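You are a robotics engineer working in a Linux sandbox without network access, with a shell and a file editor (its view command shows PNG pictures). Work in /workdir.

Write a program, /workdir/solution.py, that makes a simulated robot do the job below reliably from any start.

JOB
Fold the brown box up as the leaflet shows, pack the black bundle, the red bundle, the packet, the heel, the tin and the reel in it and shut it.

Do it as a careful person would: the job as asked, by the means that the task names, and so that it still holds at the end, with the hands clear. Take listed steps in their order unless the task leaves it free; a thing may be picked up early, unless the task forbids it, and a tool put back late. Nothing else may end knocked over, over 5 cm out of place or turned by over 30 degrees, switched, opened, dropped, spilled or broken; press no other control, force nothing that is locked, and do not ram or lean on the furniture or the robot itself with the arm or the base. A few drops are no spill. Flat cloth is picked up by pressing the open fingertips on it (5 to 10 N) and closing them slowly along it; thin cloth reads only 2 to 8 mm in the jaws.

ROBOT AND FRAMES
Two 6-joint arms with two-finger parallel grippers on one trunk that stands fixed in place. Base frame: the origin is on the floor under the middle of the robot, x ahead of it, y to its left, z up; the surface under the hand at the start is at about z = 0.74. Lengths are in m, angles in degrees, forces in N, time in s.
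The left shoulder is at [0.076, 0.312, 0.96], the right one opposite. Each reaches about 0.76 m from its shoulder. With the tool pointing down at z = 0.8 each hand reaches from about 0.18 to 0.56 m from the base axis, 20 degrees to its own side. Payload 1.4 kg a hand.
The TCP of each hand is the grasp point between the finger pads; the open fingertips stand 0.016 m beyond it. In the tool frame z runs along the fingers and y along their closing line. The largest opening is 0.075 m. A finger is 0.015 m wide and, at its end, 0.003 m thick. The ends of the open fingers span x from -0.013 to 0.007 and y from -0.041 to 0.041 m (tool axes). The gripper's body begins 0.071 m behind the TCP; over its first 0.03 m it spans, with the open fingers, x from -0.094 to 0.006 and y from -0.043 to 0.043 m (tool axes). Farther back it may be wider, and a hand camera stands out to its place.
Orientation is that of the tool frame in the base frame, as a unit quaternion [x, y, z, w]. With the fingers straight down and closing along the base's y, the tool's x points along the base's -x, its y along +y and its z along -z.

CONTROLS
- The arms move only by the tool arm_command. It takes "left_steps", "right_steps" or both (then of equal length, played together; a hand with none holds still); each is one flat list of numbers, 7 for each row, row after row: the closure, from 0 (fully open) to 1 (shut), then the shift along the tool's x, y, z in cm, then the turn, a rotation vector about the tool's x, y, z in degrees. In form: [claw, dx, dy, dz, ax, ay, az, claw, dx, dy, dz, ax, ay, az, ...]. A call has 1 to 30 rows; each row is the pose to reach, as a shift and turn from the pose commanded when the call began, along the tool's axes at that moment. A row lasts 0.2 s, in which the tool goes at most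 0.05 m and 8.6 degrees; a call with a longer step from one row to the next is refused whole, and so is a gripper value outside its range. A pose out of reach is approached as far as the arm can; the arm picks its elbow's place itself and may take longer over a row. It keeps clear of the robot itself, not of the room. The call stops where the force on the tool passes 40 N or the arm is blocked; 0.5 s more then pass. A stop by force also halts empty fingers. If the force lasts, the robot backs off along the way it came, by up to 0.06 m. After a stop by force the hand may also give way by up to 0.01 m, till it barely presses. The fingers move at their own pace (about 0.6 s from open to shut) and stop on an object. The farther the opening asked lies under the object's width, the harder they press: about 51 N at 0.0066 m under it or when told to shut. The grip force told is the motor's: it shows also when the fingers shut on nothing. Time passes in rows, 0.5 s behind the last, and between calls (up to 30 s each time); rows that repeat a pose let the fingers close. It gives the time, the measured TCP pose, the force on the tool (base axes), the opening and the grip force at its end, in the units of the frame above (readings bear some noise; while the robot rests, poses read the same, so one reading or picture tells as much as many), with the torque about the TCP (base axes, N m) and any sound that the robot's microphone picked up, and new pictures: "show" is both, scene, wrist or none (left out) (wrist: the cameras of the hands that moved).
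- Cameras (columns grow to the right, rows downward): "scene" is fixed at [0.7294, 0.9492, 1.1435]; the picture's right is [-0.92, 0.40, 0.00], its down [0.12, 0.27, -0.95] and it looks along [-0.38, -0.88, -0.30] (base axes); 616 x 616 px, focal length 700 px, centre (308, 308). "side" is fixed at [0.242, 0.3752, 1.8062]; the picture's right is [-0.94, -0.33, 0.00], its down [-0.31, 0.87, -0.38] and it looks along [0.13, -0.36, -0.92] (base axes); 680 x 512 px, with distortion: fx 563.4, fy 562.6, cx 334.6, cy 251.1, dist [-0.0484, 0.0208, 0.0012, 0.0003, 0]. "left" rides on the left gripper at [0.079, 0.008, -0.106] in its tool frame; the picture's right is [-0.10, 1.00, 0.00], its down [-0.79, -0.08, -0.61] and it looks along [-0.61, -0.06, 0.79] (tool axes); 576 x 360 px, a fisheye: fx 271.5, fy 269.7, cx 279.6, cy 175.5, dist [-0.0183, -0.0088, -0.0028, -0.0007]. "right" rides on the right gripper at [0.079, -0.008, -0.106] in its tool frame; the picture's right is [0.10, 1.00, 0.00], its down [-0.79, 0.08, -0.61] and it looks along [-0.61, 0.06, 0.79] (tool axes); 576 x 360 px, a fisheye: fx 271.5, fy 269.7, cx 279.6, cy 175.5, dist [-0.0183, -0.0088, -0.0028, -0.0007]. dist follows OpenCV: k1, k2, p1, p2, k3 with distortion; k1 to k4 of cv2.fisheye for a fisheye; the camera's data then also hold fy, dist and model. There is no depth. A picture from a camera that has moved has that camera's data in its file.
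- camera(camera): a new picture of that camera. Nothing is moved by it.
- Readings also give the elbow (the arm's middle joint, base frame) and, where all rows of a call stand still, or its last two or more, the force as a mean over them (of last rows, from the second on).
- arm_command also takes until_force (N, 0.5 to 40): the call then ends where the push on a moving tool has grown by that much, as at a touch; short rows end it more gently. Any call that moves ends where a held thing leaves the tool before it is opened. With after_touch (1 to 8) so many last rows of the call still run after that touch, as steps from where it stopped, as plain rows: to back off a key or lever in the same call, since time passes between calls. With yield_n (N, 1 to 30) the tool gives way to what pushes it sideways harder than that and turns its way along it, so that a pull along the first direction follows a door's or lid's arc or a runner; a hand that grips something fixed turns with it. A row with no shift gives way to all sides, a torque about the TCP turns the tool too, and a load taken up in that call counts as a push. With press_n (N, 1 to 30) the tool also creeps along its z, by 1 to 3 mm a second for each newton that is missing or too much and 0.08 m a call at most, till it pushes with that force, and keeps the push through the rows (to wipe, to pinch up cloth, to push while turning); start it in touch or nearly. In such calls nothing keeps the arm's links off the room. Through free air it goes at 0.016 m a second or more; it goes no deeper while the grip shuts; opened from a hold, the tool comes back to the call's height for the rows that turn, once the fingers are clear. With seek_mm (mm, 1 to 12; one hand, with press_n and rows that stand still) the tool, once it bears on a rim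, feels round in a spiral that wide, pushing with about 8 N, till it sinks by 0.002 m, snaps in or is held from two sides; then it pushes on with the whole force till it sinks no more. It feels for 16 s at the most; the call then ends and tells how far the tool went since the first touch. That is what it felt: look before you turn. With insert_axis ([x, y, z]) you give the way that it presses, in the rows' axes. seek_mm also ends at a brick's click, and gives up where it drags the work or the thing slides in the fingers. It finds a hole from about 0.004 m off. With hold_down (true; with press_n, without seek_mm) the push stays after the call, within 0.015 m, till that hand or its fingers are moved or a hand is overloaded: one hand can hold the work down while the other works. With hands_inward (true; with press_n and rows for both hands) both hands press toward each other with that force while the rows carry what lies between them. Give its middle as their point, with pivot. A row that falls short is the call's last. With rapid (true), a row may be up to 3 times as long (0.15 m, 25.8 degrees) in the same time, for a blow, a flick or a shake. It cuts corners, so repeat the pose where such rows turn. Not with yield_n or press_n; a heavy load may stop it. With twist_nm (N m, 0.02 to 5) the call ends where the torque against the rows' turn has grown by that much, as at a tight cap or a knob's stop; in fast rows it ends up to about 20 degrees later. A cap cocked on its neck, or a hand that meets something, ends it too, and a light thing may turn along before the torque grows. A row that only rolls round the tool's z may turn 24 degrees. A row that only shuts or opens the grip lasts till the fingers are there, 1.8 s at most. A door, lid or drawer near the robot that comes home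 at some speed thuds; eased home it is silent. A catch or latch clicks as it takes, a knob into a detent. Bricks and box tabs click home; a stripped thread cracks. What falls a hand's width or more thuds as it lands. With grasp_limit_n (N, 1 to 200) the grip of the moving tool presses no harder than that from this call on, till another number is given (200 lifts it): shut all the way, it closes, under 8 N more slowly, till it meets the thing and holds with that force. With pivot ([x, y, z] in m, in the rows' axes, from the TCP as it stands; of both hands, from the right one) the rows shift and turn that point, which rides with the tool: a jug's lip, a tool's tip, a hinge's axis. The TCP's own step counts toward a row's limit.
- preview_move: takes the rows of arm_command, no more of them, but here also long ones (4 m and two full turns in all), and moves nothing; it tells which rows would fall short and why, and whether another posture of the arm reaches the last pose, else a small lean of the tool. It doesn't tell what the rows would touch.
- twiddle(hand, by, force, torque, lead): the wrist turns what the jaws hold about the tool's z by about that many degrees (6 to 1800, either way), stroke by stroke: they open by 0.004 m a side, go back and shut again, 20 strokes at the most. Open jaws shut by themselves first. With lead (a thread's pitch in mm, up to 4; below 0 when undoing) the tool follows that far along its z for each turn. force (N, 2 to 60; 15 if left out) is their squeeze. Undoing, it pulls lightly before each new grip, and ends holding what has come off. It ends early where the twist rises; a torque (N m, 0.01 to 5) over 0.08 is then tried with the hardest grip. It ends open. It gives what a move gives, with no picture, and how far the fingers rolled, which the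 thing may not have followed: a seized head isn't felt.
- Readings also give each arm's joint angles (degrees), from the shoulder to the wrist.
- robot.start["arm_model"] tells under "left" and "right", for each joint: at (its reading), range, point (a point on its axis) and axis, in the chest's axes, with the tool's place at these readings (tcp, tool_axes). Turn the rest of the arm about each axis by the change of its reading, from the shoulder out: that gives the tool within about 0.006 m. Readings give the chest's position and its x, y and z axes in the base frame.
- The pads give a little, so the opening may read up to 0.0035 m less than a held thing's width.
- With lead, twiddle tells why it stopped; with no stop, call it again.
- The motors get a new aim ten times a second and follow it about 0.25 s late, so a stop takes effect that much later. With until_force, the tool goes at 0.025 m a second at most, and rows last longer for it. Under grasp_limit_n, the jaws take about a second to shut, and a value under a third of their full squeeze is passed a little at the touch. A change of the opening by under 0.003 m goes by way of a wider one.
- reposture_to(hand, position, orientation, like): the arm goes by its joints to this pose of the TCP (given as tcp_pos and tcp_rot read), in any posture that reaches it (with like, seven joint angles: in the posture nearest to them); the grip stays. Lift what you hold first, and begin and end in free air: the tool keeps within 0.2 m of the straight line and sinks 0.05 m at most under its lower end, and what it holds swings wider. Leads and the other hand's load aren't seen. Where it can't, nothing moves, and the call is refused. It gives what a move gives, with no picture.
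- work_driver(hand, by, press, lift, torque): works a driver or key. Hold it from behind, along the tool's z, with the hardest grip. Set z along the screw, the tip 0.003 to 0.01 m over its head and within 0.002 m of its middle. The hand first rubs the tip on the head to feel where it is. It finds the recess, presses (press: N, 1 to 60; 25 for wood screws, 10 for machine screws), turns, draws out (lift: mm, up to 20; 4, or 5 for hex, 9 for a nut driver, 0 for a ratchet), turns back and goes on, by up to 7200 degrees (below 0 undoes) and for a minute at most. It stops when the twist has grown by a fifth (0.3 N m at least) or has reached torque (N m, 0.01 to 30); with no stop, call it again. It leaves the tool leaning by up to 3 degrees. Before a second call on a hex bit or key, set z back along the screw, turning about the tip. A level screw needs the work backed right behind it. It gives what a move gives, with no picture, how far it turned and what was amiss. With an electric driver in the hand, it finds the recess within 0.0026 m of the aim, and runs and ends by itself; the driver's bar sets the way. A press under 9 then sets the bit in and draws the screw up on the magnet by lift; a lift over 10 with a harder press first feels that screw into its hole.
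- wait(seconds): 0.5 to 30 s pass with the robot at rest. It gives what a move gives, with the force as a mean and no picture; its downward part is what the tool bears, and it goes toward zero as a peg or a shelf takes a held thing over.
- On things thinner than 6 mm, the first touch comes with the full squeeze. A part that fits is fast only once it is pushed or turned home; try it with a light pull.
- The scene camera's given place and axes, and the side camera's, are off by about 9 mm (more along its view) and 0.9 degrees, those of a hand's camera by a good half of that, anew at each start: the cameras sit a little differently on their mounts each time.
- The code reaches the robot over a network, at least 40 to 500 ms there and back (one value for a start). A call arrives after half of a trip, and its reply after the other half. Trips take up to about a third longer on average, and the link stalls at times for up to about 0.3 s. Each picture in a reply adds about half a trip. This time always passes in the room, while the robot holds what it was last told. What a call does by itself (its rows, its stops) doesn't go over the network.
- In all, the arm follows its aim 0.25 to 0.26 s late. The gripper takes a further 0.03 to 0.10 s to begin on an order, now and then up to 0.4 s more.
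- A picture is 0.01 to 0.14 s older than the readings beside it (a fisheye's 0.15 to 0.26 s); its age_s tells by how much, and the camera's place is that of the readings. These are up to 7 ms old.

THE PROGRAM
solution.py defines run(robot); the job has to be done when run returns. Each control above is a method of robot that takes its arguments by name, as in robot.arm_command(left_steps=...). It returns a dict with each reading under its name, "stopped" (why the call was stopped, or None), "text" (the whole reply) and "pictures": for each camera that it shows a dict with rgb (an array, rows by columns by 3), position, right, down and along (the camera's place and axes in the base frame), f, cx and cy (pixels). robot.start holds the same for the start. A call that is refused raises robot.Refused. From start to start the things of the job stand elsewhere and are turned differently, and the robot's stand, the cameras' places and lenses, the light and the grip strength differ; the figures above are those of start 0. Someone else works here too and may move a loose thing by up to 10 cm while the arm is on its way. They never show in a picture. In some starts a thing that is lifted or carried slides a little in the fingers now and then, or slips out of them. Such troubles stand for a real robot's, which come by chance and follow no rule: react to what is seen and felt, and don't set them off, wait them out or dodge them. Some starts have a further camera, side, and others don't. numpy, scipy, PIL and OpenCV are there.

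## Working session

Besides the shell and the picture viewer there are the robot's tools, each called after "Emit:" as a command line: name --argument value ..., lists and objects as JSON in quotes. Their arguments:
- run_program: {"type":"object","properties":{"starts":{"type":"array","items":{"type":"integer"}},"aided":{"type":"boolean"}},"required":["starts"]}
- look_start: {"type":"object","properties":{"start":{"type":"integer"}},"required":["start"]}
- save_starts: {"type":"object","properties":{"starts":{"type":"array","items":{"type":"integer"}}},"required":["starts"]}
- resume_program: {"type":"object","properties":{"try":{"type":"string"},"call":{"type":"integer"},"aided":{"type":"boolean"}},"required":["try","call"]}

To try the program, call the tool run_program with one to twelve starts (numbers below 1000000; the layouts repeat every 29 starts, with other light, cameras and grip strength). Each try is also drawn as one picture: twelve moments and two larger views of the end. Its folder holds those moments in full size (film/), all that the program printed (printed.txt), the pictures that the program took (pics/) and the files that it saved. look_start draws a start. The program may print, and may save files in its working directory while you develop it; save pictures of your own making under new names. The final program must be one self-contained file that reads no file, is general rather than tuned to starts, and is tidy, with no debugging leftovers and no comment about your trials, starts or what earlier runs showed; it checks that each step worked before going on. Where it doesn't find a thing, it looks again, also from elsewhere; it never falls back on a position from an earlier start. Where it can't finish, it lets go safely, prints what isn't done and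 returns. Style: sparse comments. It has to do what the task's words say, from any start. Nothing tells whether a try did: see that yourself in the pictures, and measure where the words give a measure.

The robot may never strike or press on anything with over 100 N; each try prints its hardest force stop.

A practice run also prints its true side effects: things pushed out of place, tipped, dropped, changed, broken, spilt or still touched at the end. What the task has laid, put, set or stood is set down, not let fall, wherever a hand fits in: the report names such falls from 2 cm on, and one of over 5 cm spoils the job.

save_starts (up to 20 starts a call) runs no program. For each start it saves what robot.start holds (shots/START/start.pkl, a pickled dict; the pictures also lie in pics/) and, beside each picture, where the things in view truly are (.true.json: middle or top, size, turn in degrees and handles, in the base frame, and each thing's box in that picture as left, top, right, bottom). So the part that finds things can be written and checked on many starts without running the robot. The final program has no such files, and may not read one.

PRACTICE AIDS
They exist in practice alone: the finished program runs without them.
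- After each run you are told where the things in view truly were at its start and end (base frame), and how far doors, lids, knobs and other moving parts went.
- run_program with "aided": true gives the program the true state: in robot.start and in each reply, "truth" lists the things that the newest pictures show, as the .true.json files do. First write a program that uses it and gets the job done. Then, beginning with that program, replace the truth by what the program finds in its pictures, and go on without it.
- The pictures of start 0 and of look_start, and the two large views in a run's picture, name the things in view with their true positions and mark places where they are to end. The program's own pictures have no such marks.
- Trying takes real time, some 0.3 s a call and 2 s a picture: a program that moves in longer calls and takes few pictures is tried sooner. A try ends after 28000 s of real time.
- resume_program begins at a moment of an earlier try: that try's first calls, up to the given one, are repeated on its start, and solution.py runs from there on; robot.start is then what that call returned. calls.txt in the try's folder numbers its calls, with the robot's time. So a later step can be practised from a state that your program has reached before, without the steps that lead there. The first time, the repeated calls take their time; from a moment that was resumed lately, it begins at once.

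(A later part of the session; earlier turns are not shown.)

Emit:
run_program --starts '[6306,8338,9325,119,137,138,140,141,143]' --aided true

```text
start 6306: the program ran to its end; ended at 1168 s after 606 calls; force stops 0; side effects: none; picture: runs/094_start6306/film.png
truly, at the start (base frame, m): brown box middle [0.316, 0.055, 0.741], turned -98.0 degrees; black bundle middle [0.276, 0.274, 0.75], turned -156.0 degrees; brown box inside top [0.318, 0.054, 0.743], turned -98.0 degrees; red bundle middle [0.614, -0.211, 0.75], turned 37.0 degrees; packet middle [0.55, 0.284, 0.751], turned 4.0 degrees; heel middle [0.494, -0.164, 0.751], turned -13.0 degrees; tin middle [0.34, -0.16, 0.75], turned 156.0 degrees; reel middle [0.508, 0.22, 0.755], turned -61.0 degrees; yellow duster middle [0.273, -0.576, 0.74]; pink sock middle [0.54, -0.682, 0.743]; grey heel lift middle [0.542, 0.73, 0.744], turned -94.0 degrees; orange heel lift middle [0.541, 0.815, 0.744], turned -83.0 degrees; brown box left front ear middle [0.231, 0.2, 0.741], turned to -0.0 degrees (shut 90.0, open 0.0); cream heel lift middle [0.621, 0.73, 0.744], turned -92.0 degrees; brown box left side middle [0.335, 0.184, 0.741], turned to 0.0 degrees (shut 90.0, open 0.0)
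truly, at the end (base frame, m): brown box middle [0.388, 0.005, 0.741], turned -67.0 degrees; black bundle middle [0.384, 0.036, 0.753], turned -65.0 degrees; brown box inside top [0.389, 0.006, 0.743], turned -67.0 degrees; red bundle middle [0.398, -0.007, 0.753], turned 115.0 degrees; packet middle [0.343, 0.059, 0.754], turned 23.0 degrees; heel middle [0.387, -0.071, 0.754], turned 21.0 degrees; tin middle [0.446, -0.047, 0.753], turned -61.0 degrees; reel middle [0.393, 0.08, 0.758], turned -110.0 degrees; brown box left lid wing middle [0.353, 0.101, 0.77], turned to 91.6 degrees (shut 90.0, open 0.0); brown box left side middle [0.347, 0.104, 0.766], turned to 89.5 degrees (shut 90.0, open 0.0); brown box right front ear middle [0.348, -0.095, 0.766], turned to 89.6 degrees (shut 90.0, open 0.0); brown box left back ear middle [0.427, 0.108, 0.766], turned to 89.5 degrees (shut 90.0, open 0.0); brown box right side middle [0.429, -0.093, 0.766], turned to 89.5 degrees (shut 90.0, open 0.0); brown box right lid wing middle [0.431, -0.087, 0.77], turned to 90.5 degrees (shut 90.0, open 0.0); brown box wall top middle [0.318, -0.024, 0.791], turned to 81.0 degrees (shut 90.0, open 0.0); brown box left front ear middle [0.288, 0.047, 0.766], turned to 89.6 degrees (shut 90.0, open 0.0)
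truly, parts that move: brown box left front ear turns from 90 (shut) to 0 (open) degrees: -0 at the start, -54.4 to 151.4 on the way, 89.6 at the end; brown box left side turns from 90 (shut) to 0 (open) degrees: 0 at the start, 0 to 153.4 on the way, 89.5 at the end; brown box left back ear turns from 90 (shut) to 0 (open) degrees: 0 at the start, -54.4 to 165 on the way, 89.5 at the end; brown box right side turns from 90 (shut) to 0 (open) degrees: 0 at the start, 0 to 140.5 on the way, 89.5 at the end; brown box right back ear turns from 90 (shut) to 0 (open) degrees: 0 at the start, -12.4 to 167.1 on the way, 91.7 at the end; brown box front wall turns from 90 (shut) to 0 (open) degrees: -0 at the start, -0 to 90.6 on the way, 89.5 at the end; brown box wall top turns from 90 (shut) to 0 (open) degrees: -0 at the start, -0 to 98.6 on the way, 81 at the end; brown box right front ear turns from 90 (shut) to 0 (open) degrees: -0 at the start, -12.4 to 146.9 on the way, 89.6 at the end
END ok back=nan lid=nan flap=nan
calls 606 pics 200 real 1304 cpu 43 start 12:24:38

start 8338: the program ran to its end; ended at 1286 s after 628 calls; force stops 1, the hardest at 40 N; side effects: none; picture: runs/094_start8338/film.png
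truly, at the start (base frame, m): brown box middle [0.429, 0.04, 0.741], turned -71.0 degrees; black bundle middle [0.402, 0.248, 0.75], turned -75.0 degrees; brown box inside top [0.431, 0.041, 0.743], turned -71.0 degrees; red bundle middle [0.337, -0.251, 0.75], turned -146.0 degrees; packet middle [0.665, 0.266, 0.751], turned 84.0 degrees; heel middle [0.657, -0.288, 0.751], turned -134.0 degrees; tin middle [0.532, -0.221, 0.75], turned -89.0 degrees; reel middle [0.27, 0.283, 0.755], turned 126.0 degrees; yellow duster middle [0.373, -0.577, 0.74]; pink sock middle [0.64, -0.682, 0.743]; brown box left back ear middle [0.483, 0.198, 0.741], turned to 0.0 degrees (shut 90.0, open 0.0); brown box left side middle [0.386, 0.164, 0.741], turned to 0.0 degrees (shut 90.0, open 0.0); brown box right front ear middle [0.374, -0.118, 0.741], turned to -0.0 degrees (shut 90.0, open 0.0); grey heel lift middle [0.642, 0.73, 0.744], turned -94.0 degrees
truly, at the end (base frame, m): brown box middle [0.394, 0.013, 0.741], turned -64.0 degrees; black bundle middle [0.39, 0.043, 0.753], turned -62.0 degrees; brown box inside top [0.395, 0.014, 0.743], turned -64.0 degrees; red bundle middle [0.406, 0.0, 0.753], turned -68.0 degrees; packet middle [0.345, 0.067, 0.754], turned 27.0 degrees; heel middle [0.396, -0.058, 0.754], turned 26.0 degrees; tin middle [0.456, -0.033, 0.753], turned 0.0 degrees; reel middle [0.394, 0.093, 0.758], turned 104.0 degrees; brown box right front ear middle [0.36, -0.09, 0.766], turned to 89.6 degrees (shut 90.0, open 0.0); brown box left lid wing middle [0.352, 0.106, 0.769], turned to 91.4 degrees (shut 90.0, open 0.0); brown box left side middle [0.346, 0.109, 0.766], turned to 89.5 degrees (shut 90.0, open 0.0); brown box right side middle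 [0.441, -0.082, 0.766], turned to 89.5 degrees (shut 90.0, open 0.0); brown box right lid wing middle [0.443, -0.076, 0.769], turned to 89.9 degrees (shut 90.0, open 0.0); brown box left back ear middle [0.426, 0.118, 0.766], turned to 89.7 degrees (shut 90.0, open 0.0); brown box wall top middle [0.326, -0.021, 0.791], turned to 80.2 degrees (shut 90.0, open 0.0); brown box front wall middle [0.323, -0.022, 0.766], turned to 89.5 degrees (shut 90.0, open 0.0)
truly, parts that move: brown box left back ear turns from 90 (shut) to 0 (open) degrees: 0 at the start, -33.3 to 167.8 on the way, 89.7 at the end; brown box left side turns from 90 (shut) to 0 (open) degrees: 0 at the start, 0 to 147.9 on the way, 89.5 at the end; brown box right front ear turns from 90 (shut) to 0 (open) degrees: -0 at the start, -11.6 to 146.8 on the way, 89.6 at the end; brown box left front ear turns from 90 (shut) to 0 (open) degrees: -0 at the start, -33.3 to 152.2 on the way, 89.6 at the end; brown box inner wall turns from 90 (shut) to 0 (open) degrees: -0 at the start, -0 to 110.9 on the way, 98.8 at the end; brown box front wall turns from 90 (shut) to 0 (open) degrees: -0 at the start, -0.2 to 90.7 on the way, 89.5 at the end; brown box right side turns from 90 (shut) to 0 (open) degrees: 0 at the start, -0.1 to 140.1 on the way, 89.5 at the end; brown box wall top turns from 90 (shut) to 0 (open) degrees: -0 at the start, -0 to 98.5 on the way, 80.2 at the end
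END ok back=nan lid=nan flap=nan
calls 628 pics 209 real 1446 cpu 44 start 12:24:03

start 9325: the program ran to its end; ended at 1260 s after 666 calls; force stops 6, the hardest at 40 N; side effects: none; picture: runs/094_start9325/film.png
truly, at the start (base frame, m): brown box middle [0.378, 0.051, 0.741], turned -115.0 degrees; black bundle middle [0.308, 0.275, 0.75], turned 93.0 degrees; brown box inside top [0.38, 0.05, 0.743], turned -115.0 degrees; red bundle middle [0.253, -0.228, 0.75], turned 2.0 degrees; packet middle [0.546, 0.288, 0.751], turned -146.0 degrees; heel middle [0.356, -0.232, 0.751], turned 143.0 degrees; tin middle [0.466, -0.216, 0.75], turned 68.0 degrees; reel middle [0.622, 0.232, 0.755], turned -2.0 degrees; brown box right side middle [0.322, -0.068, 0.741], turned to 0.0 degrees (shut 90.0, open 0.0); brown box right back ear middle [0.416, -0.112, 0.741], turned to 0.0 degrees (shut 90.0, open 0.0); brown box right front ear middle [0.228, -0.023, 0.741], turned to -0.0 degrees (shut 90.0, open 0.0); brown box back wall middle [0.472, 0.007, 0.741], turned to -0.0 degrees (shut 90.0, open 0.0); brown box front wall middle [0.284, 0.095, 0.741], turned to -0.0 degrees (shut 90.0, open 0.0); brown box right lid wing middle [0.513, -0.146, 0.741], turned to 0.0 degrees (shut 90.0, open 0.0); brown box wall top middle [0.259, 0.107, 0.741], turned to -0.0 degrees (shut 90.0, open 0.0); brown box inner wall middle [0.234, 0.118, 0.741], turned to -0.0 degrees (shut 90.0, open 0.0)
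truly, at the end (base frame, m): brown box middle [0.378, 0.002, 0.741], turned -69.0 degrees; black bundle middle [0.373, 0.031, 0.753], turned 109.0 degrees; brown box inside top [0.379, 0.003, 0.743], turned -69.0 degrees; red bundle middle [0.388, -0.011, 0.753], turned -68.0 degrees; packet middle [0.326, 0.056, 0.754], turned -158.0 degrees; heel middle [0.37, -0.075, 0.754], turned -159.0 degrees; tin middle [0.425, -0.05, 0.753], turned 157.0 degrees; reel middle [0.384, 0.075, 0.758], turned -49.0 degrees; brown box left lid wing middle [0.345, 0.099, 0.768], turned to 90.5 degrees (shut 90.0, open 0.0); brown box left side middle [0.339, 0.102, 0.766], turned to 89.7 degrees (shut 90.0, open 0.0); brown box right front ear middle [0.335, -0.098, 0.766], turned to 89.6 degrees (shut 90.0, open 0.0); brown box left back ear middle [0.42, 0.103, 0.766], turned to 89.7 degrees (shut 90.0, open 0.0); brown box right side middle [0.416, -0.097, 0.766], turned to 89.7 degrees (shut 90.0, open 0.0); brown box right lid wing middle [0.419, -0.091, 0.768], turned to 90.3 degrees (shut 90.0, open 0.0); brown box wall top middle [0.307, -0.025, 0.791], turned to 77.2 degrees (shut 90.0, open 0.0); brown box left front ear middle [0.279, 0.047, 0.766], turned to 89.6 degrees (shut 90.0, open 0.0)
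truly, parts that move: brown box right side turns from 90 (shut) to 0 (open) degrees: 0 at the start, 0 to 143.8 on the way, 89.7 at the end; brown box right back ear turns from 90 (shut) to 0 (open) degrees: 0 at the start, -21.4 to 165.6 on the way, 94.3 at the end; brown box right front ear turns from 90 (shut) to 0 (open) degrees: -0 at the start, -21.4 to 146.2 on the way, 89.6 at the end; brown box back wall turns from 90 (shut) to 0 (open) degrees: -0 at the start, -0.8 to 90.7 on the way, 87.5 at the end; brown box front wall turns from 90 (shut) to 0 (open) degrees: -0 at the start, -0 to 90.6 on the way, 89.6 at the end; brown box right lid wing turns from 90 (shut) to 0 (open) degrees: 0 at the start, 0 to 160.2 on the way, 90.3 at the end; brown box wall top turns from 90 (shut) to 0 (open) degrees: -0 at the start, -0 to 97.1 on the way, 77.2 at the end; brown box inner wall turns from 90 (shut) to 0 (open) degrees: -0 at the start, -0 to 111 on the way, 101.8 at the end
END ok back=nan lid=nan flap=nan
calls 666 pics 210 real 1460 cpu 45 start 12:24:03

start 119: the program ran to its end; ended at 889 s after 486 calls; force stops 0; side effects: none; picture: runs/094_start119/film.png
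truly, at the start (base frame, m): brown box middle [0.411, 0.011, 0.741], turned -93.0 degrees; black bundle middle [0.309, 0.258, 0.75], turned 128.0 degrees; brown box inside top [0.413, 0.011, 0.743], turned -93.0 degrees; red bundle middle [0.469, -0.204, 0.75], turned -97.0 degrees; packet middle [0.59, 0.292, 0.751], turned 161.0 degrees; heel middle [0.656, -0.191, 0.751], turned 92.0 degrees; tin middle [0.458, -0.277, 0.75], turned 123.0 degrees; reel middle [0.407, 0.279, 0.755], turned 87.0 degrees; brown box left front ear middle [0.313, 0.148, 0.741], turned to -0.0 degrees (shut 90.0, open 0.0); brown box right front ear middle [0.3, -0.114, 0.741], turned to -0.0 degrees (shut 90.0, open 0.0); brown box left side middle [0.418, 0.142, 0.741], turned to 0.0 degrees (shut 90.0, open 0.0); brown box front wall middle [0.307, 0.017, 0.741], turned to -0.0 degrees (shut 90.0, open 0.0); brown box wall top middle [0.279, 0.018, 0.741], turned to -0.0 degrees (shut 90.0, open 0.0); brown box inner wall middle [0.252, 0.019, 0.741], turned to -0.0 degrees (shut 90.0, open 0.0); brown box right side middle [0.404, -0.12, 0.741], turned to 0.0 degrees (shut 90.0, open 0.0); brown box left back ear middle [0.521, 0.137, 0.741], turned to 0.0 degrees (shut 90.0, open 0.0)
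truly, at the end (base frame, m): brown box middle [0.373, 0.026, 0.742], turned -88.0 degrees; black bundle middle [0.309, 0.258, 0.75], turned 128.0 degrees; brown box inside top [0.375, 0.026, 0.743], turned -88.0 degrees; red bundle middle [0.469, -0.204, 0.75], turned -97.0 degrees; packet middle [0.59, 0.292, 0.751], turned 161.0 degrees; heel middle [0.656, -0.191, 0.751], turned 92.0 degrees; tin middle [0.458, -0.277, 0.75], turned 123.0 degrees; reel middle [0.481, 0.28, 0.755], turned 106.0 degrees; brown box left front ear middle [0.292, 0.113, 0.776], turned to 85.7 degrees (shut 90.0, open 0.0); brown box left side middle [0.369, 0.143, 0.764], turned to 65.6 degrees (shut 90.0, open 0.0); brown box right side middle [0.377, -0.082, 0.766], turned to 87.2 degrees (shut 90.0, open 0.0); brown box left back ear middle [0.442, 0.12, 0.775], turned to 98.2 degrees (shut 90.0, open 0.0); brown box right front ear middle [0.3, -0.055, 0.767], turned to 90.0 degrees (shut 90.0, open 0.0); brown box right back ear middle [0.446, -0.052, 0.767], turned to 101.5 degrees (shut 90.0, open 0.0); brown box inner wall middle [0.27, 0.022, 0.758], turned to 91.2 degrees (shut 90.0, open 0.0); brown box wall top middle [0.246, 0.022, 0.755], turned to 77.7 degrees (shut 90.0, open 0.0)
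truly, parts that move: brown box left front ear turns from 90 (shut) to 0 (open) degrees: -0 at the start, -36.7 to 148.2 on the way, 85.7 at the end; brown box right front ear turns from 90 (shut) to 0 (open) degrees: -0 at the start, -16.2 to 150.5 on the way, 90 at the end; brown box left side turns from 90 (shut) to 0 (open) degrees: 0 at the start, 0 to 148.7 on the way, 65.6 at the end; brown box front wall turns from 90 (shut) to 0 (open) degrees: -0 at the start, -0.2 to 90.7 on the way, 11.7 at the end; brown box wall top turns from 90 (shut) to 0 (open) degrees: -0 at the start, -0 to 98 on the way, 77.7 at the end; brown box inner wall turns from 90 (shut) to 0 (open) degrees: -0 at the start, -0 to 111 on the way, 91.2 at the end; brown box right side turns from 90 (shut) to 0 (open) degrees: 0 at the start, 0 to 142 on the way, 87.2 at the end; brown box left back ear turns from 90 (shut) to 0 (open) degrees: 0 at the start, -36.7 to 165.7 on the way, 98.2 at the end
OOPS Failed('the front wall is not locked') ['stages:2326', 'fold:2115', 'ensure:2061']
calls 486 pics 159 real 1099 cpu 38 start 12:24:00

start 137: the program ran to its end; ended at 1529 s after 743 calls; force stops 2, the hardest at 40 N; side effects: none; picture: runs/094_start137/film.png
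truly, at the start (base frame, m): brown box middle [0.394, -0.002, 0.741], turned -96.0 degrees; black bundle middle [0.225, 0.202, 0.75], turned 173.0 degrees; brown box inside top [0.396, -0.003, 0.743], turned -96.0 degrees; red bundle middle [0.304, -0.284, 0.75], turned -173.0 degrees; packet middle [0.641, 0.213, 0.751], turned -156.0 degrees; heel middle [0.625, -0.238, 0.751], turned -136.0 degrees; tin middle [0.526, -0.244, 0.75], turned 45.0 degrees; reel middle [0.408, 0.204, 0.755], turned 3.0 degrees; yellow duster middle [0.323, -0.627, 0.74]; grey heel lift middle [0.592, 0.68, 0.744], turned -94.0 degrees; pink sock middle [0.59, -0.732, 0.743]; orange heel lift middle [0.591, 0.765, 0.744], turned -83.0 degrees; brown box left front ear middle [0.304, 0.139, 0.741], turned to -0.0 degrees (shut 90.0, open 0.0); cream heel lift middle [0.671, 0.68, 0.744], turned -92.0 degrees; brown box left side middle [0.408, 0.128, 0.741], turned to 0.0 degrees (shut 90.0, open 0.0)
truly, at the end (base frame, m): brown box middle [0.396, -0.013, 0.741], turned -67.0 degrees; black bundle middle [0.392, 0.019, 0.753], turned -67.0 degrees; brown box inside top [0.398, -0.013, 0.743], turned -67.0 degrees; red bundle middle [0.409, -0.023, 0.753], turned -68.0 degrees; packet middle [0.349, 0.042, 0.754], turned -156.0 degrees; heel middle [0.395, -0.086, 0.754], turned 21.0 degrees; tin middle [0.455, -0.062, 0.753], turned 138.0 degrees; reel middle [0.4, 0.06, 0.758], turned -22.0 degrees; brown box right front ear middle [0.357, -0.114, 0.766], turned to 89.6 degrees (shut 90.0, open 0.0); brown box left lid wing middle [0.361, 0.082, 0.769], turned to 90.0 degrees (shut 90.0, open 0.0); brown box left side middle [0.355, 0.085, 0.766], turned to 89.6 degrees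 (shut 90.0, open 0.0); brown box right side middle [0.438, -0.112, 0.766], turned to 89.6 degrees (shut 90.0, open 0.0); brown box right lid wing middle [0.44, -0.105, 0.769], turned to 90.6 degrees (shut 90.0, open 0.0); brown box wall top middle [0.326, -0.043, 0.791], turned to 78.7 degrees (shut 90.0, open 0.0); brown box left back ear middle [0.435, 0.089, 0.766], turned to 89.4 degrees (shut 90.0, open 0.0); brown box front wall middle [0.323, -0.044, 0.766], turned to 89.5 degrees (shut 90.0, open 0.0)
truly, parts that move: brown box left front ear turns from 90 (shut) to 0 (open) degrees: -0 at the start, -64.6 to 149.9 on the way, 89.6 at the end; brown box left side turns from 90 (shut) to 0 (open) degrees: 0 at the start, 0 to 156.5 on the way, 89.6 at the end; brown box right front ear turns from 90 (shut) to 0 (open) degrees: -0 at the start, -7 to 147.5 on the way, 89.6 at the end; brown box right side turns from 90 (shut) to 0 (open) degrees: 0 at the start, 0 to 137.9 on the way, 89.6 at the end; brown box right back ear turns from 90 (shut) to 0 (open) degrees: 0 at the start, -7 to 169.6 on the way, 94.2 at the end; brown box wall top turns from 90 (shut) to 0 (open) degrees: -0 at the start, -0 to 98.7 on the way, 78.7 at the end; brown box front wall turns from 90 (shut) to 0 (open) degrees: -0 at the start, -0 to 90.6 on the way, 89.5 at the end; brown box inner wall turns from 90 (shut) to 0 (open) degrees: -0 at the start, -0 to 112.4 on the way, 100.3 at the end
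END ok back=nan lid=nan flap=nan
calls 743 pics 237 real 1643 cpu 50 start 12:24:02

start 138: the program ran to its end; ended at 1267 s after 621 calls; force stops 2, the hardest at 40 N; side effects: none; picture: runs/094_start138/film.png
truly, at the start (base frame, m): brown box middle [0.391, -0.047, 0.741], turned -94.0 degrees; black bundle middle [0.272, 0.169, 0.75], turned -15.0 degrees; brown box inside top [0.393, -0.047, 0.743], turned -94.0 degrees; red bundle middle [0.296, -0.266, 0.75], turned -85.0 degrees; packet middle [0.543, 0.166, 0.751], turned -111.0 degrees; heel middle [0.657, -0.324, 0.751], turned 26.0 degrees; tin middle [0.445, -0.31, 0.75], turned 157.0 degrees; reel middle [0.409, 0.185, 0.755], turned -126.0 degrees; brown box right side middle [0.382, -0.178, 0.741], turned to 0.0 degrees (shut 90.0, open 0.0); brown box right front ear middle [0.277, -0.17, 0.741], turned to -0.0 degrees (shut 90.0, open 0.0); brown box left front ear middle [0.296, 0.092, 0.741], turned to -0.0 degrees (shut 90.0, open 0.0); brown box right back ear middle [0.485, -0.185, 0.741], turned to 0.0 degrees (shut 90.0, open 0.0); brown box wall top middle [0.26, -0.037, 0.741], turned to -0.0 degrees (shut 90.0, open 0.0); brown box inner wall middle [0.233, -0.035, 0.741], turned to -0.0 degrees (shut 90.0, open 0.0); brown box front wall middle [0.288, -0.039, 0.741], turned to -0.0 degrees (shut 90.0, open 0.0); brown box left side middle [0.401, 0.084, 0.741], turned to 0.0 degrees (shut 90.0, open 0.0)
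truly, at the end (base frame, m): brown box middle [0.387, -0.019, 0.741], turned -69.0 degrees; black bundle middle [0.384, 0.011, 0.753], turned 107.0 degrees; brown box inside top [0.388, -0.019, 0.743], turned -69.0 degrees; red bundle middle [0.397, -0.032, 0.753], turned -69.0 degrees; packet middle [0.341, 0.04, 0.754], turned -159.0 degrees; heel middle [0.382, -0.09, 0.754], turned -159.0 degrees; tin middle [0.442, -0.067, 0.753], turned -114.0 degrees; brown box right side middle [0.426, -0.119, 0.766], turned to 89.7 degrees (shut 90.0, open 0.0); brown box right lid wing middle [0.428, -0.112, 0.769], turned to 90.7 degrees (shut 90.0, open 0.0); brown box left lid wing middle [0.354, 0.078, 0.769], turned to 89.7 degrees (shut 90.0, open 0.0); brown box left side middle [0.348, 0.08, 0.766], turned to 89.7 degrees (shut 90.0, open 0.0); brown box wall top middle [0.316, -0.047, 0.791], turned to 79.7 degrees (shut 90.0, open 0.0); brown box left back ear middle [0.429, 0.082, 0.766], turned to 89.7 degrees (shut 90.0, open 0.0); brown box front wall middle [0.313, -0.048, 0.766], turned to 89.5 degrees (shut 90.0, open 0.0); brown box inner wall middle [0.32, -0.045, 0.768], turned to 99.3 degrees (shut 90.0, open 0.0); brown box lid flap middle [0.324, -0.044, 0.765], turned to 85.1 degrees (shut 90.0, open 0.0)
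truly, parts that move: brown box right side turns from 90 (shut) to 0 (open) degrees: 0 at the start, 0 to 137.8 on the way, 89.7 at the end; brown box right front ear turns from 90 (shut) to 0 (open) degrees: -0 at the start, -6.8 to 147.5 on the way, 89.6 at the end; brown box left front ear turns from 90 (shut) to 0 (open) degrees: -0 at the start, -70.7 to 155.2 on the way, 89.6 at the end; brown box right back ear turns from 90 (shut) to 0 (open) degrees: 0 at the start, -6.8 to 166 on the way, 93.2 at the end; brown box wall top turns from 90 (shut) to 0 (open) degrees: -0 at the start, -0 to 97.8 on the way, 79.7 at the end; brown box inner wall turns from 90 (shut) to 0 (open) degrees: -0 at the start, -0 to 110.5 on the way, 99.3 at the end; brown box front wall turns from 90 (shut) to 0 (open) degrees: -0 at the start, -0 to 90.6 on the way, 89.5 at the end; brown box left side turns from 90 (shut) to 0 (open) degrees: 0 at the start, 0 to 158.4 on the way, 89.7 at the end
END ok back=nan lid=nan flap=85
calls 621 pics 198 real 1365 cpu 44 start 12:24:39

start 140: the program ran to its end; ended at 1223 s after 612 calls; force stops 0; side effects: none; picture: runs/094_start140/film.png
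truly, at the start (base frame, m): brown box middle [0.415, 0.074, 0.741], turned -76.0 degrees; black bundle middle [0.276, 0.288, 0.75], turned -34.0 degrees; brown box inside top [0.417, 0.074, 0.743], turned -76.0 degrees; red bundle middle [0.341, -0.175, 0.75], turned -180.0 degrees; packet middle [0.5, 0.29, 0.751], turned -10.0 degrees; heel middle [0.636, -0.108, 0.751], turned 171.0 degrees; tin middle [0.53, -0.162, 0.75], turned -157.0 degrees; reel middle [0.613, 0.323, 0.755], turned 99.0 degrees; yellow duster middle [0.373, -0.577, 0.74]; brown box left front ear middle [0.282, 0.176, 0.741], turned to -0.0 degrees (shut 90.0, open 0.0); brown box left side middle [0.384, 0.201, 0.741], turned to 0.0 degrees (shut 90.0, open 0.0); brown box left back ear middle [0.484, 0.225, 0.741], turned to 0.0 degrees (shut 90.0, open 0.0); brown box front wall middle [0.314, 0.049, 0.741], turned to -0.0 degrees (shut 90.0, open 0.0); brown box wall top middle [0.287, 0.043, 0.741], turned to -0.0 degrees (shut 90.0, open 0.0); brown box inner wall middle [0.26, 0.036, 0.741], turned to -0.0 degrees (shut 90.0, open 0.0); brown box back wall middle [0.516, 0.098, 0.741], turned to -0.0 degrees (shut 90.0, open 0.0)
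truly, at the end (base frame, m): brown box middle [0.394, -0.001, 0.741], turned -68.0 degrees; black bundle middle [0.39, 0.024, 0.753], turned -71.0 degrees; brown box inside top [0.396, 0.0, 0.743], turned -68.0 degrees; red bundle middle [0.408, -0.016, 0.753], turned 111.0 degrees; packet middle [0.346, 0.055, 0.754], turned 22.0 degrees; heel middle [0.395, -0.074, 0.754], turned -164.0 degrees; tin middle [0.454, -0.053, 0.753], turned -64.0 degrees; reel middle [0.401, 0.076, 0.758], turned 52.0 degrees; brown box left lid wing middle [0.36, 0.095, 0.769], turned to 90.5 degrees (shut 90.0, open 0.0); brown box left side middle [0.354, 0.098, 0.766], turned to 89.5 degrees (shut 90.0, open 0.0); brown box right front ear middle [0.353, -0.101, 0.766], turned to 89.6 degrees (shut 90.0, open 0.0); brown box left back ear middle [0.435, 0.101, 0.766], turned to 89.4 degrees (shut 90.0, open 0.0); brown box right side middle [0.434, -0.1, 0.766], turned to 89.5 degrees (shut 90.0, open 0.0); brown box right lid wing middle [0.437, -0.093, 0.769], turned to 91.1 degrees (shut 90.0, open 0.0); brown box wall top middle [0.324, -0.029, 0.791], turned to 80.8 degrees (shut 90.0, open 0.0); brown box left front ear middle [0.295, 0.042, 0.766], turned to 89.6 degrees (shut 90.0, open 0.0)
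truly, parts that move: brown box left front ear turns from 90 (shut) to 0 (open) degrees: -0 at the start, -53.7 to 149.1 on the way, 89.6 at the end; brown box left side turns from 90 (shut) to 0 (open) degrees: 0 at the start, 0 to 153.2 on the way, 89.5 at the end; brown box left back ear turns from 90 (shut) to 0 (open) degrees: 0 at the start, -53.7 to 166.5 on the way, 89.4 at the end; brown box front wall turns from 90 (shut) to 0 (open) degrees: -0 at the start, -0 to 90.6 on the way, 89.5 at the end; brown box wall top turns from 90 (shut) to 0 (open) degrees: -0 at the start, -0 to 98.5 on the way, 80.8 at the end; brown box inner wall turns from 90 (shut) to 0 (open) degrees: -0 at the start, -0 to 109.4 on the way, 98.3 at the end; brown box back wall turns from 90 (shut) to 0 (open) degrees: -0 at the start, -0.7 to 90.7 on the way, 87.5 at the end; brown box right front ear turns from 90 (shut) to 0 (open) degrees: -0 at the start, -17.9 to 147.5 on the way, 89.6 at the end
END ok back=nan lid=nan flap=nan
calls 612 pics 203 real 1331 cpu 45 start 12:24:39

start 141: the program ran to its end; ended at 1430 s after 681 calls; force stops 0; side effects: none; picture: runs/094_start141/film.png
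truly, at the start (base frame, m): brown box middle [0.388, -0.047, 0.741], turned -106.0 degrees; black bundle middle [0.23, 0.19, 0.75], turned 12.0 degrees; brown box inside top [0.39, -0.047, 0.743], turned -106.0 degrees; red bundle middle [0.362, -0.312, 0.75], turned 141.0 degrees; packet middle [0.479, 0.174, 0.751], turned 108.0 degrees; heel middle [0.523, -0.315, 0.751], turned 99.0 degrees; tin middle [0.236, -0.285, 0.75], turned -116.0 degrees; reel middle [0.379, 0.213, 0.755], turned -145.0 degrees; brown box wall top middle [0.261, -0.011, 0.741], turned to -0.0 degrees (shut 90.0, open 0.0); brown box inner wall middle [0.235, -0.003, 0.741], turned to -0.0 degrees (shut 90.0, open 0.0); brown box front wall middle [0.288, -0.018, 0.741], turned to -0.0 degrees (shut 90.0, open 0.0); brown box left front ear middle [0.323, 0.108, 0.741], turned to -0.0 degrees (shut 90.0, open 0.0); brown box right front ear middle [0.251, -0.144, 0.741], turned to -0.0 degrees (shut 90.0, open 0.0); brown box left side middle [0.424, 0.079, 0.741], turned to 0.0 degrees (shut 90.0, open 0.0); brown box right side middle [0.352, -0.173, 0.741], turned to 0.0 degrees (shut 90.0, open 0.0); brown box right back ear middle [0.451, -0.201, 0.741], turned to 0.0 degrees (shut 90.0, open 0.0)
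truly, at the end (base frame, m): brown box middle [0.382, -0.017, 0.741], turned -68.0 degrees; black bundle middle [0.376, 0.012, 0.753], turned 111.0 degrees; brown box inside top [0.383, -0.016, 0.743], turned -68.0 degrees; red bundle middle [0.396, -0.029, 0.753], turned 111.0 degrees; packet middle [0.336, 0.039, 0.754], turned -157.0 degrees; heel middle [0.38, -0.096, 0.754], turned -159.0 degrees; tin middle [0.439, -0.07, 0.753], turned -51.0 degrees; reel middle [0.389, 0.058, 0.758], turned 119.0 degrees; brown box right front ear middle [0.34, -0.117, 0.766], turned to 89.6 degrees (shut 90.0, open 0.0); brown box right side middle [0.421, -0.116, 0.766], turned to 89.6 degrees (shut 90.0, open 0.0); brown box right lid wing middle [0.424, -0.11, 0.769], turned to 90.4 degrees (shut 90.0, open 0.0); brown box left lid wing middle [0.348, 0.08, 0.769], turned to 90.3 degrees (shut 90.0, open 0.0); brown box left side middle [0.342, 0.082, 0.766], turned to 89.6 degrees (shut 90.0, open 0.0); brown box wall top middle [0.311, -0.045, 0.791], turned to 80.8 degrees (shut 90.0, open 0.0); brown box left back ear middle [0.422, 0.085, 0.766], turned to 92.3 degrees (shut 90.0, open 0.0); brown box front wall middle [0.308, -0.046, 0.766], turned to 89.5 degrees (shut 90.0, open 0.0)
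truly, parts that move: brown box wall top turns from 90 (shut) to 0 (open) degrees: -0 at the start, -0 to 98.6 on the way, 80.8 at the end; brown box inner wall turns from 90 (shut) to 0 (open) degrees: -0 at the start, -0 to 109.7 on the way, 98.3 at the end; brown box front wall turns from 90 (shut) to 0 (open) degrees: -0 at the start, -0 to 90.6 on the way, 89.5 at the end; brown box left front ear turns from 90 (shut) to 0 (open) degrees: -0 at the start, -60.7 to 150.3 on the way, 89.6 at the end; brown box right front ear turns from 90 (shut) to 0 (open) degrees: -0 at the start, -23.1 to 149.3 on the way, 89.6 at the end; brown box left side turns from 90 (shut) to 0 (open) degrees: 0 at the start, 0 to 155.3 on the way, 89.6 at the end; brown box right side turns from 90 (shut) to 0 (open) degrees: 0 at the start, 0 to 144.4 on the way, 89.6 at the end; brown box right back ear turns from 90 (shut) to 0 (open) degrees: 0 at the start, -23.1 to 169.4 on the way, 94.9 at the end
END ok back=nan lid=nan flap=nan
calls 681 pics 218 real 1483 cpu 48 start 12:24:36

start 143: the program ran to its end; ended at 1340 s after 669 calls; force stops 2, the hardest at 40 N; side effects: none; picture: runs/094_start143/film.png
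truly, at the start (base frame, m): brown box middle [0.444, -0.017, 0.741], turned -90.0 degrees; black bundle middle [0.445, 0.208, 0.75], turned 82.0 degrees; brown box inside top [0.445, -0.017, 0.743], turned -90.0 degrees; red bundle middle [0.499, -0.265, 0.75], turned -137.0 degrees; packet middle [0.607, 0.19, 0.751], turned 28.0 degrees; heel middle [0.639, -0.229, 0.751], turned 125.0 degrees; tin middle [0.317, -0.231, 0.75], turned -1.0 degrees; reel middle [0.568, 0.263, 0.755], turned -81.0 degrees; yellow duster middle [0.423, -0.627, 0.74]; brown box right front ear middle [0.338, -0.147, 0.741], turned to -0.0 degrees (shut 90.0, open 0.0); grey heel lift middle [0.692, 0.68, 0.744], turned -94.0 degrees
truly, at the end (base frame, m): brown box middle [0.396, -0.018, 0.741], turned -67.0 degrees; black bundle middle [0.393, 0.014, 0.753], turned 111.0 degrees; brown box inside top [0.398, -0.018, 0.743], turned -67.0 degrees; red bundle middle [0.409, -0.03, 0.753], turned -69.0 degrees; packet middle [0.352, 0.039, 0.754], turned 22.0 degrees; heel middle [0.394, -0.086, 0.754], turned -158.0 degrees; tin middle [0.457, -0.066, 0.753], turned 90.0 degrees; reel middle [0.405, 0.059, 0.758], turned -130.0 degrees; brown box right front ear middle [0.356, -0.119, 0.766], turned to 89.6 degrees (shut 90.0, open 0.0); brown box left lid wing middle [0.361, 0.077, 0.769], turned to 90.1 degrees (shut 90.0, open 0.0); brown box left side middle [0.355, 0.08, 0.766], turned to 89.6 degrees (shut 90.0, open 0.0); brown box wall top middle [0.326, -0.048, 0.791], turned to 81.5 degrees (shut 90.0, open 0.0); brown box right side middle [0.438, -0.117, 0.766], turned to 89.6 degrees (shut 90.0, open 0.0); brown box right lid wing middle [0.44, -0.11, 0.769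], turned to 90.4 degrees (shut 90.0, open 0.0); brown box left back ear middle [0.436, 0.084, 0.766], turned to 89.5 degrees (shut 90.0, open 0.0); brown box front wall middle [0.323, -0.049, 0.766], turned to 89.5 degrees (shut 90.0, open 0.0)
truly, parts that move: brown box right front ear turns from 90 (shut) to 0 (open) degrees: -0 at the start, -22.6 to 147.6 on the way, 89.6 at the end; brown box left front ear turns from 90 (shut) to 0 (open) degrees: -0 at the start, -46.3 to 150.6 on the way, 89.6 at the end; brown box right side turns from 90 (shut) to 0 (open) degrees: 0 at the start, 0 to 144.2 on the way, 89.6 at the end; brown box left side turns from 90 (shut) to 0 (open) degrees: 0 at the start, 0 to 151.2 on the way, 89.6 at the end; brown box inner wall turns from 90 (shut) to 0 (open) degrees: -0 at the start, -0 to 106.9 on the way, 97.5 at the end; brown box wall top turns from 90 (shut) to 0 (open) degrees: -0 at the start, -0 to 97.9 on the way, 81.5 at the end; brown box front wall turns from 90 (shut) to 0 (open) degrees: -0 at the start, -0.2 to 90.6 on the way, 89.5 at the end; brown box right back ear turns from 90 (shut) to 0 (open) degrees: 0 at the start, -22.6 to 165.8 on the way, 93 at the end
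END ok back=nan lid=nan flap=nan
calls 669 pics 218 real 1413 cpu 48 start 12:25:15
```

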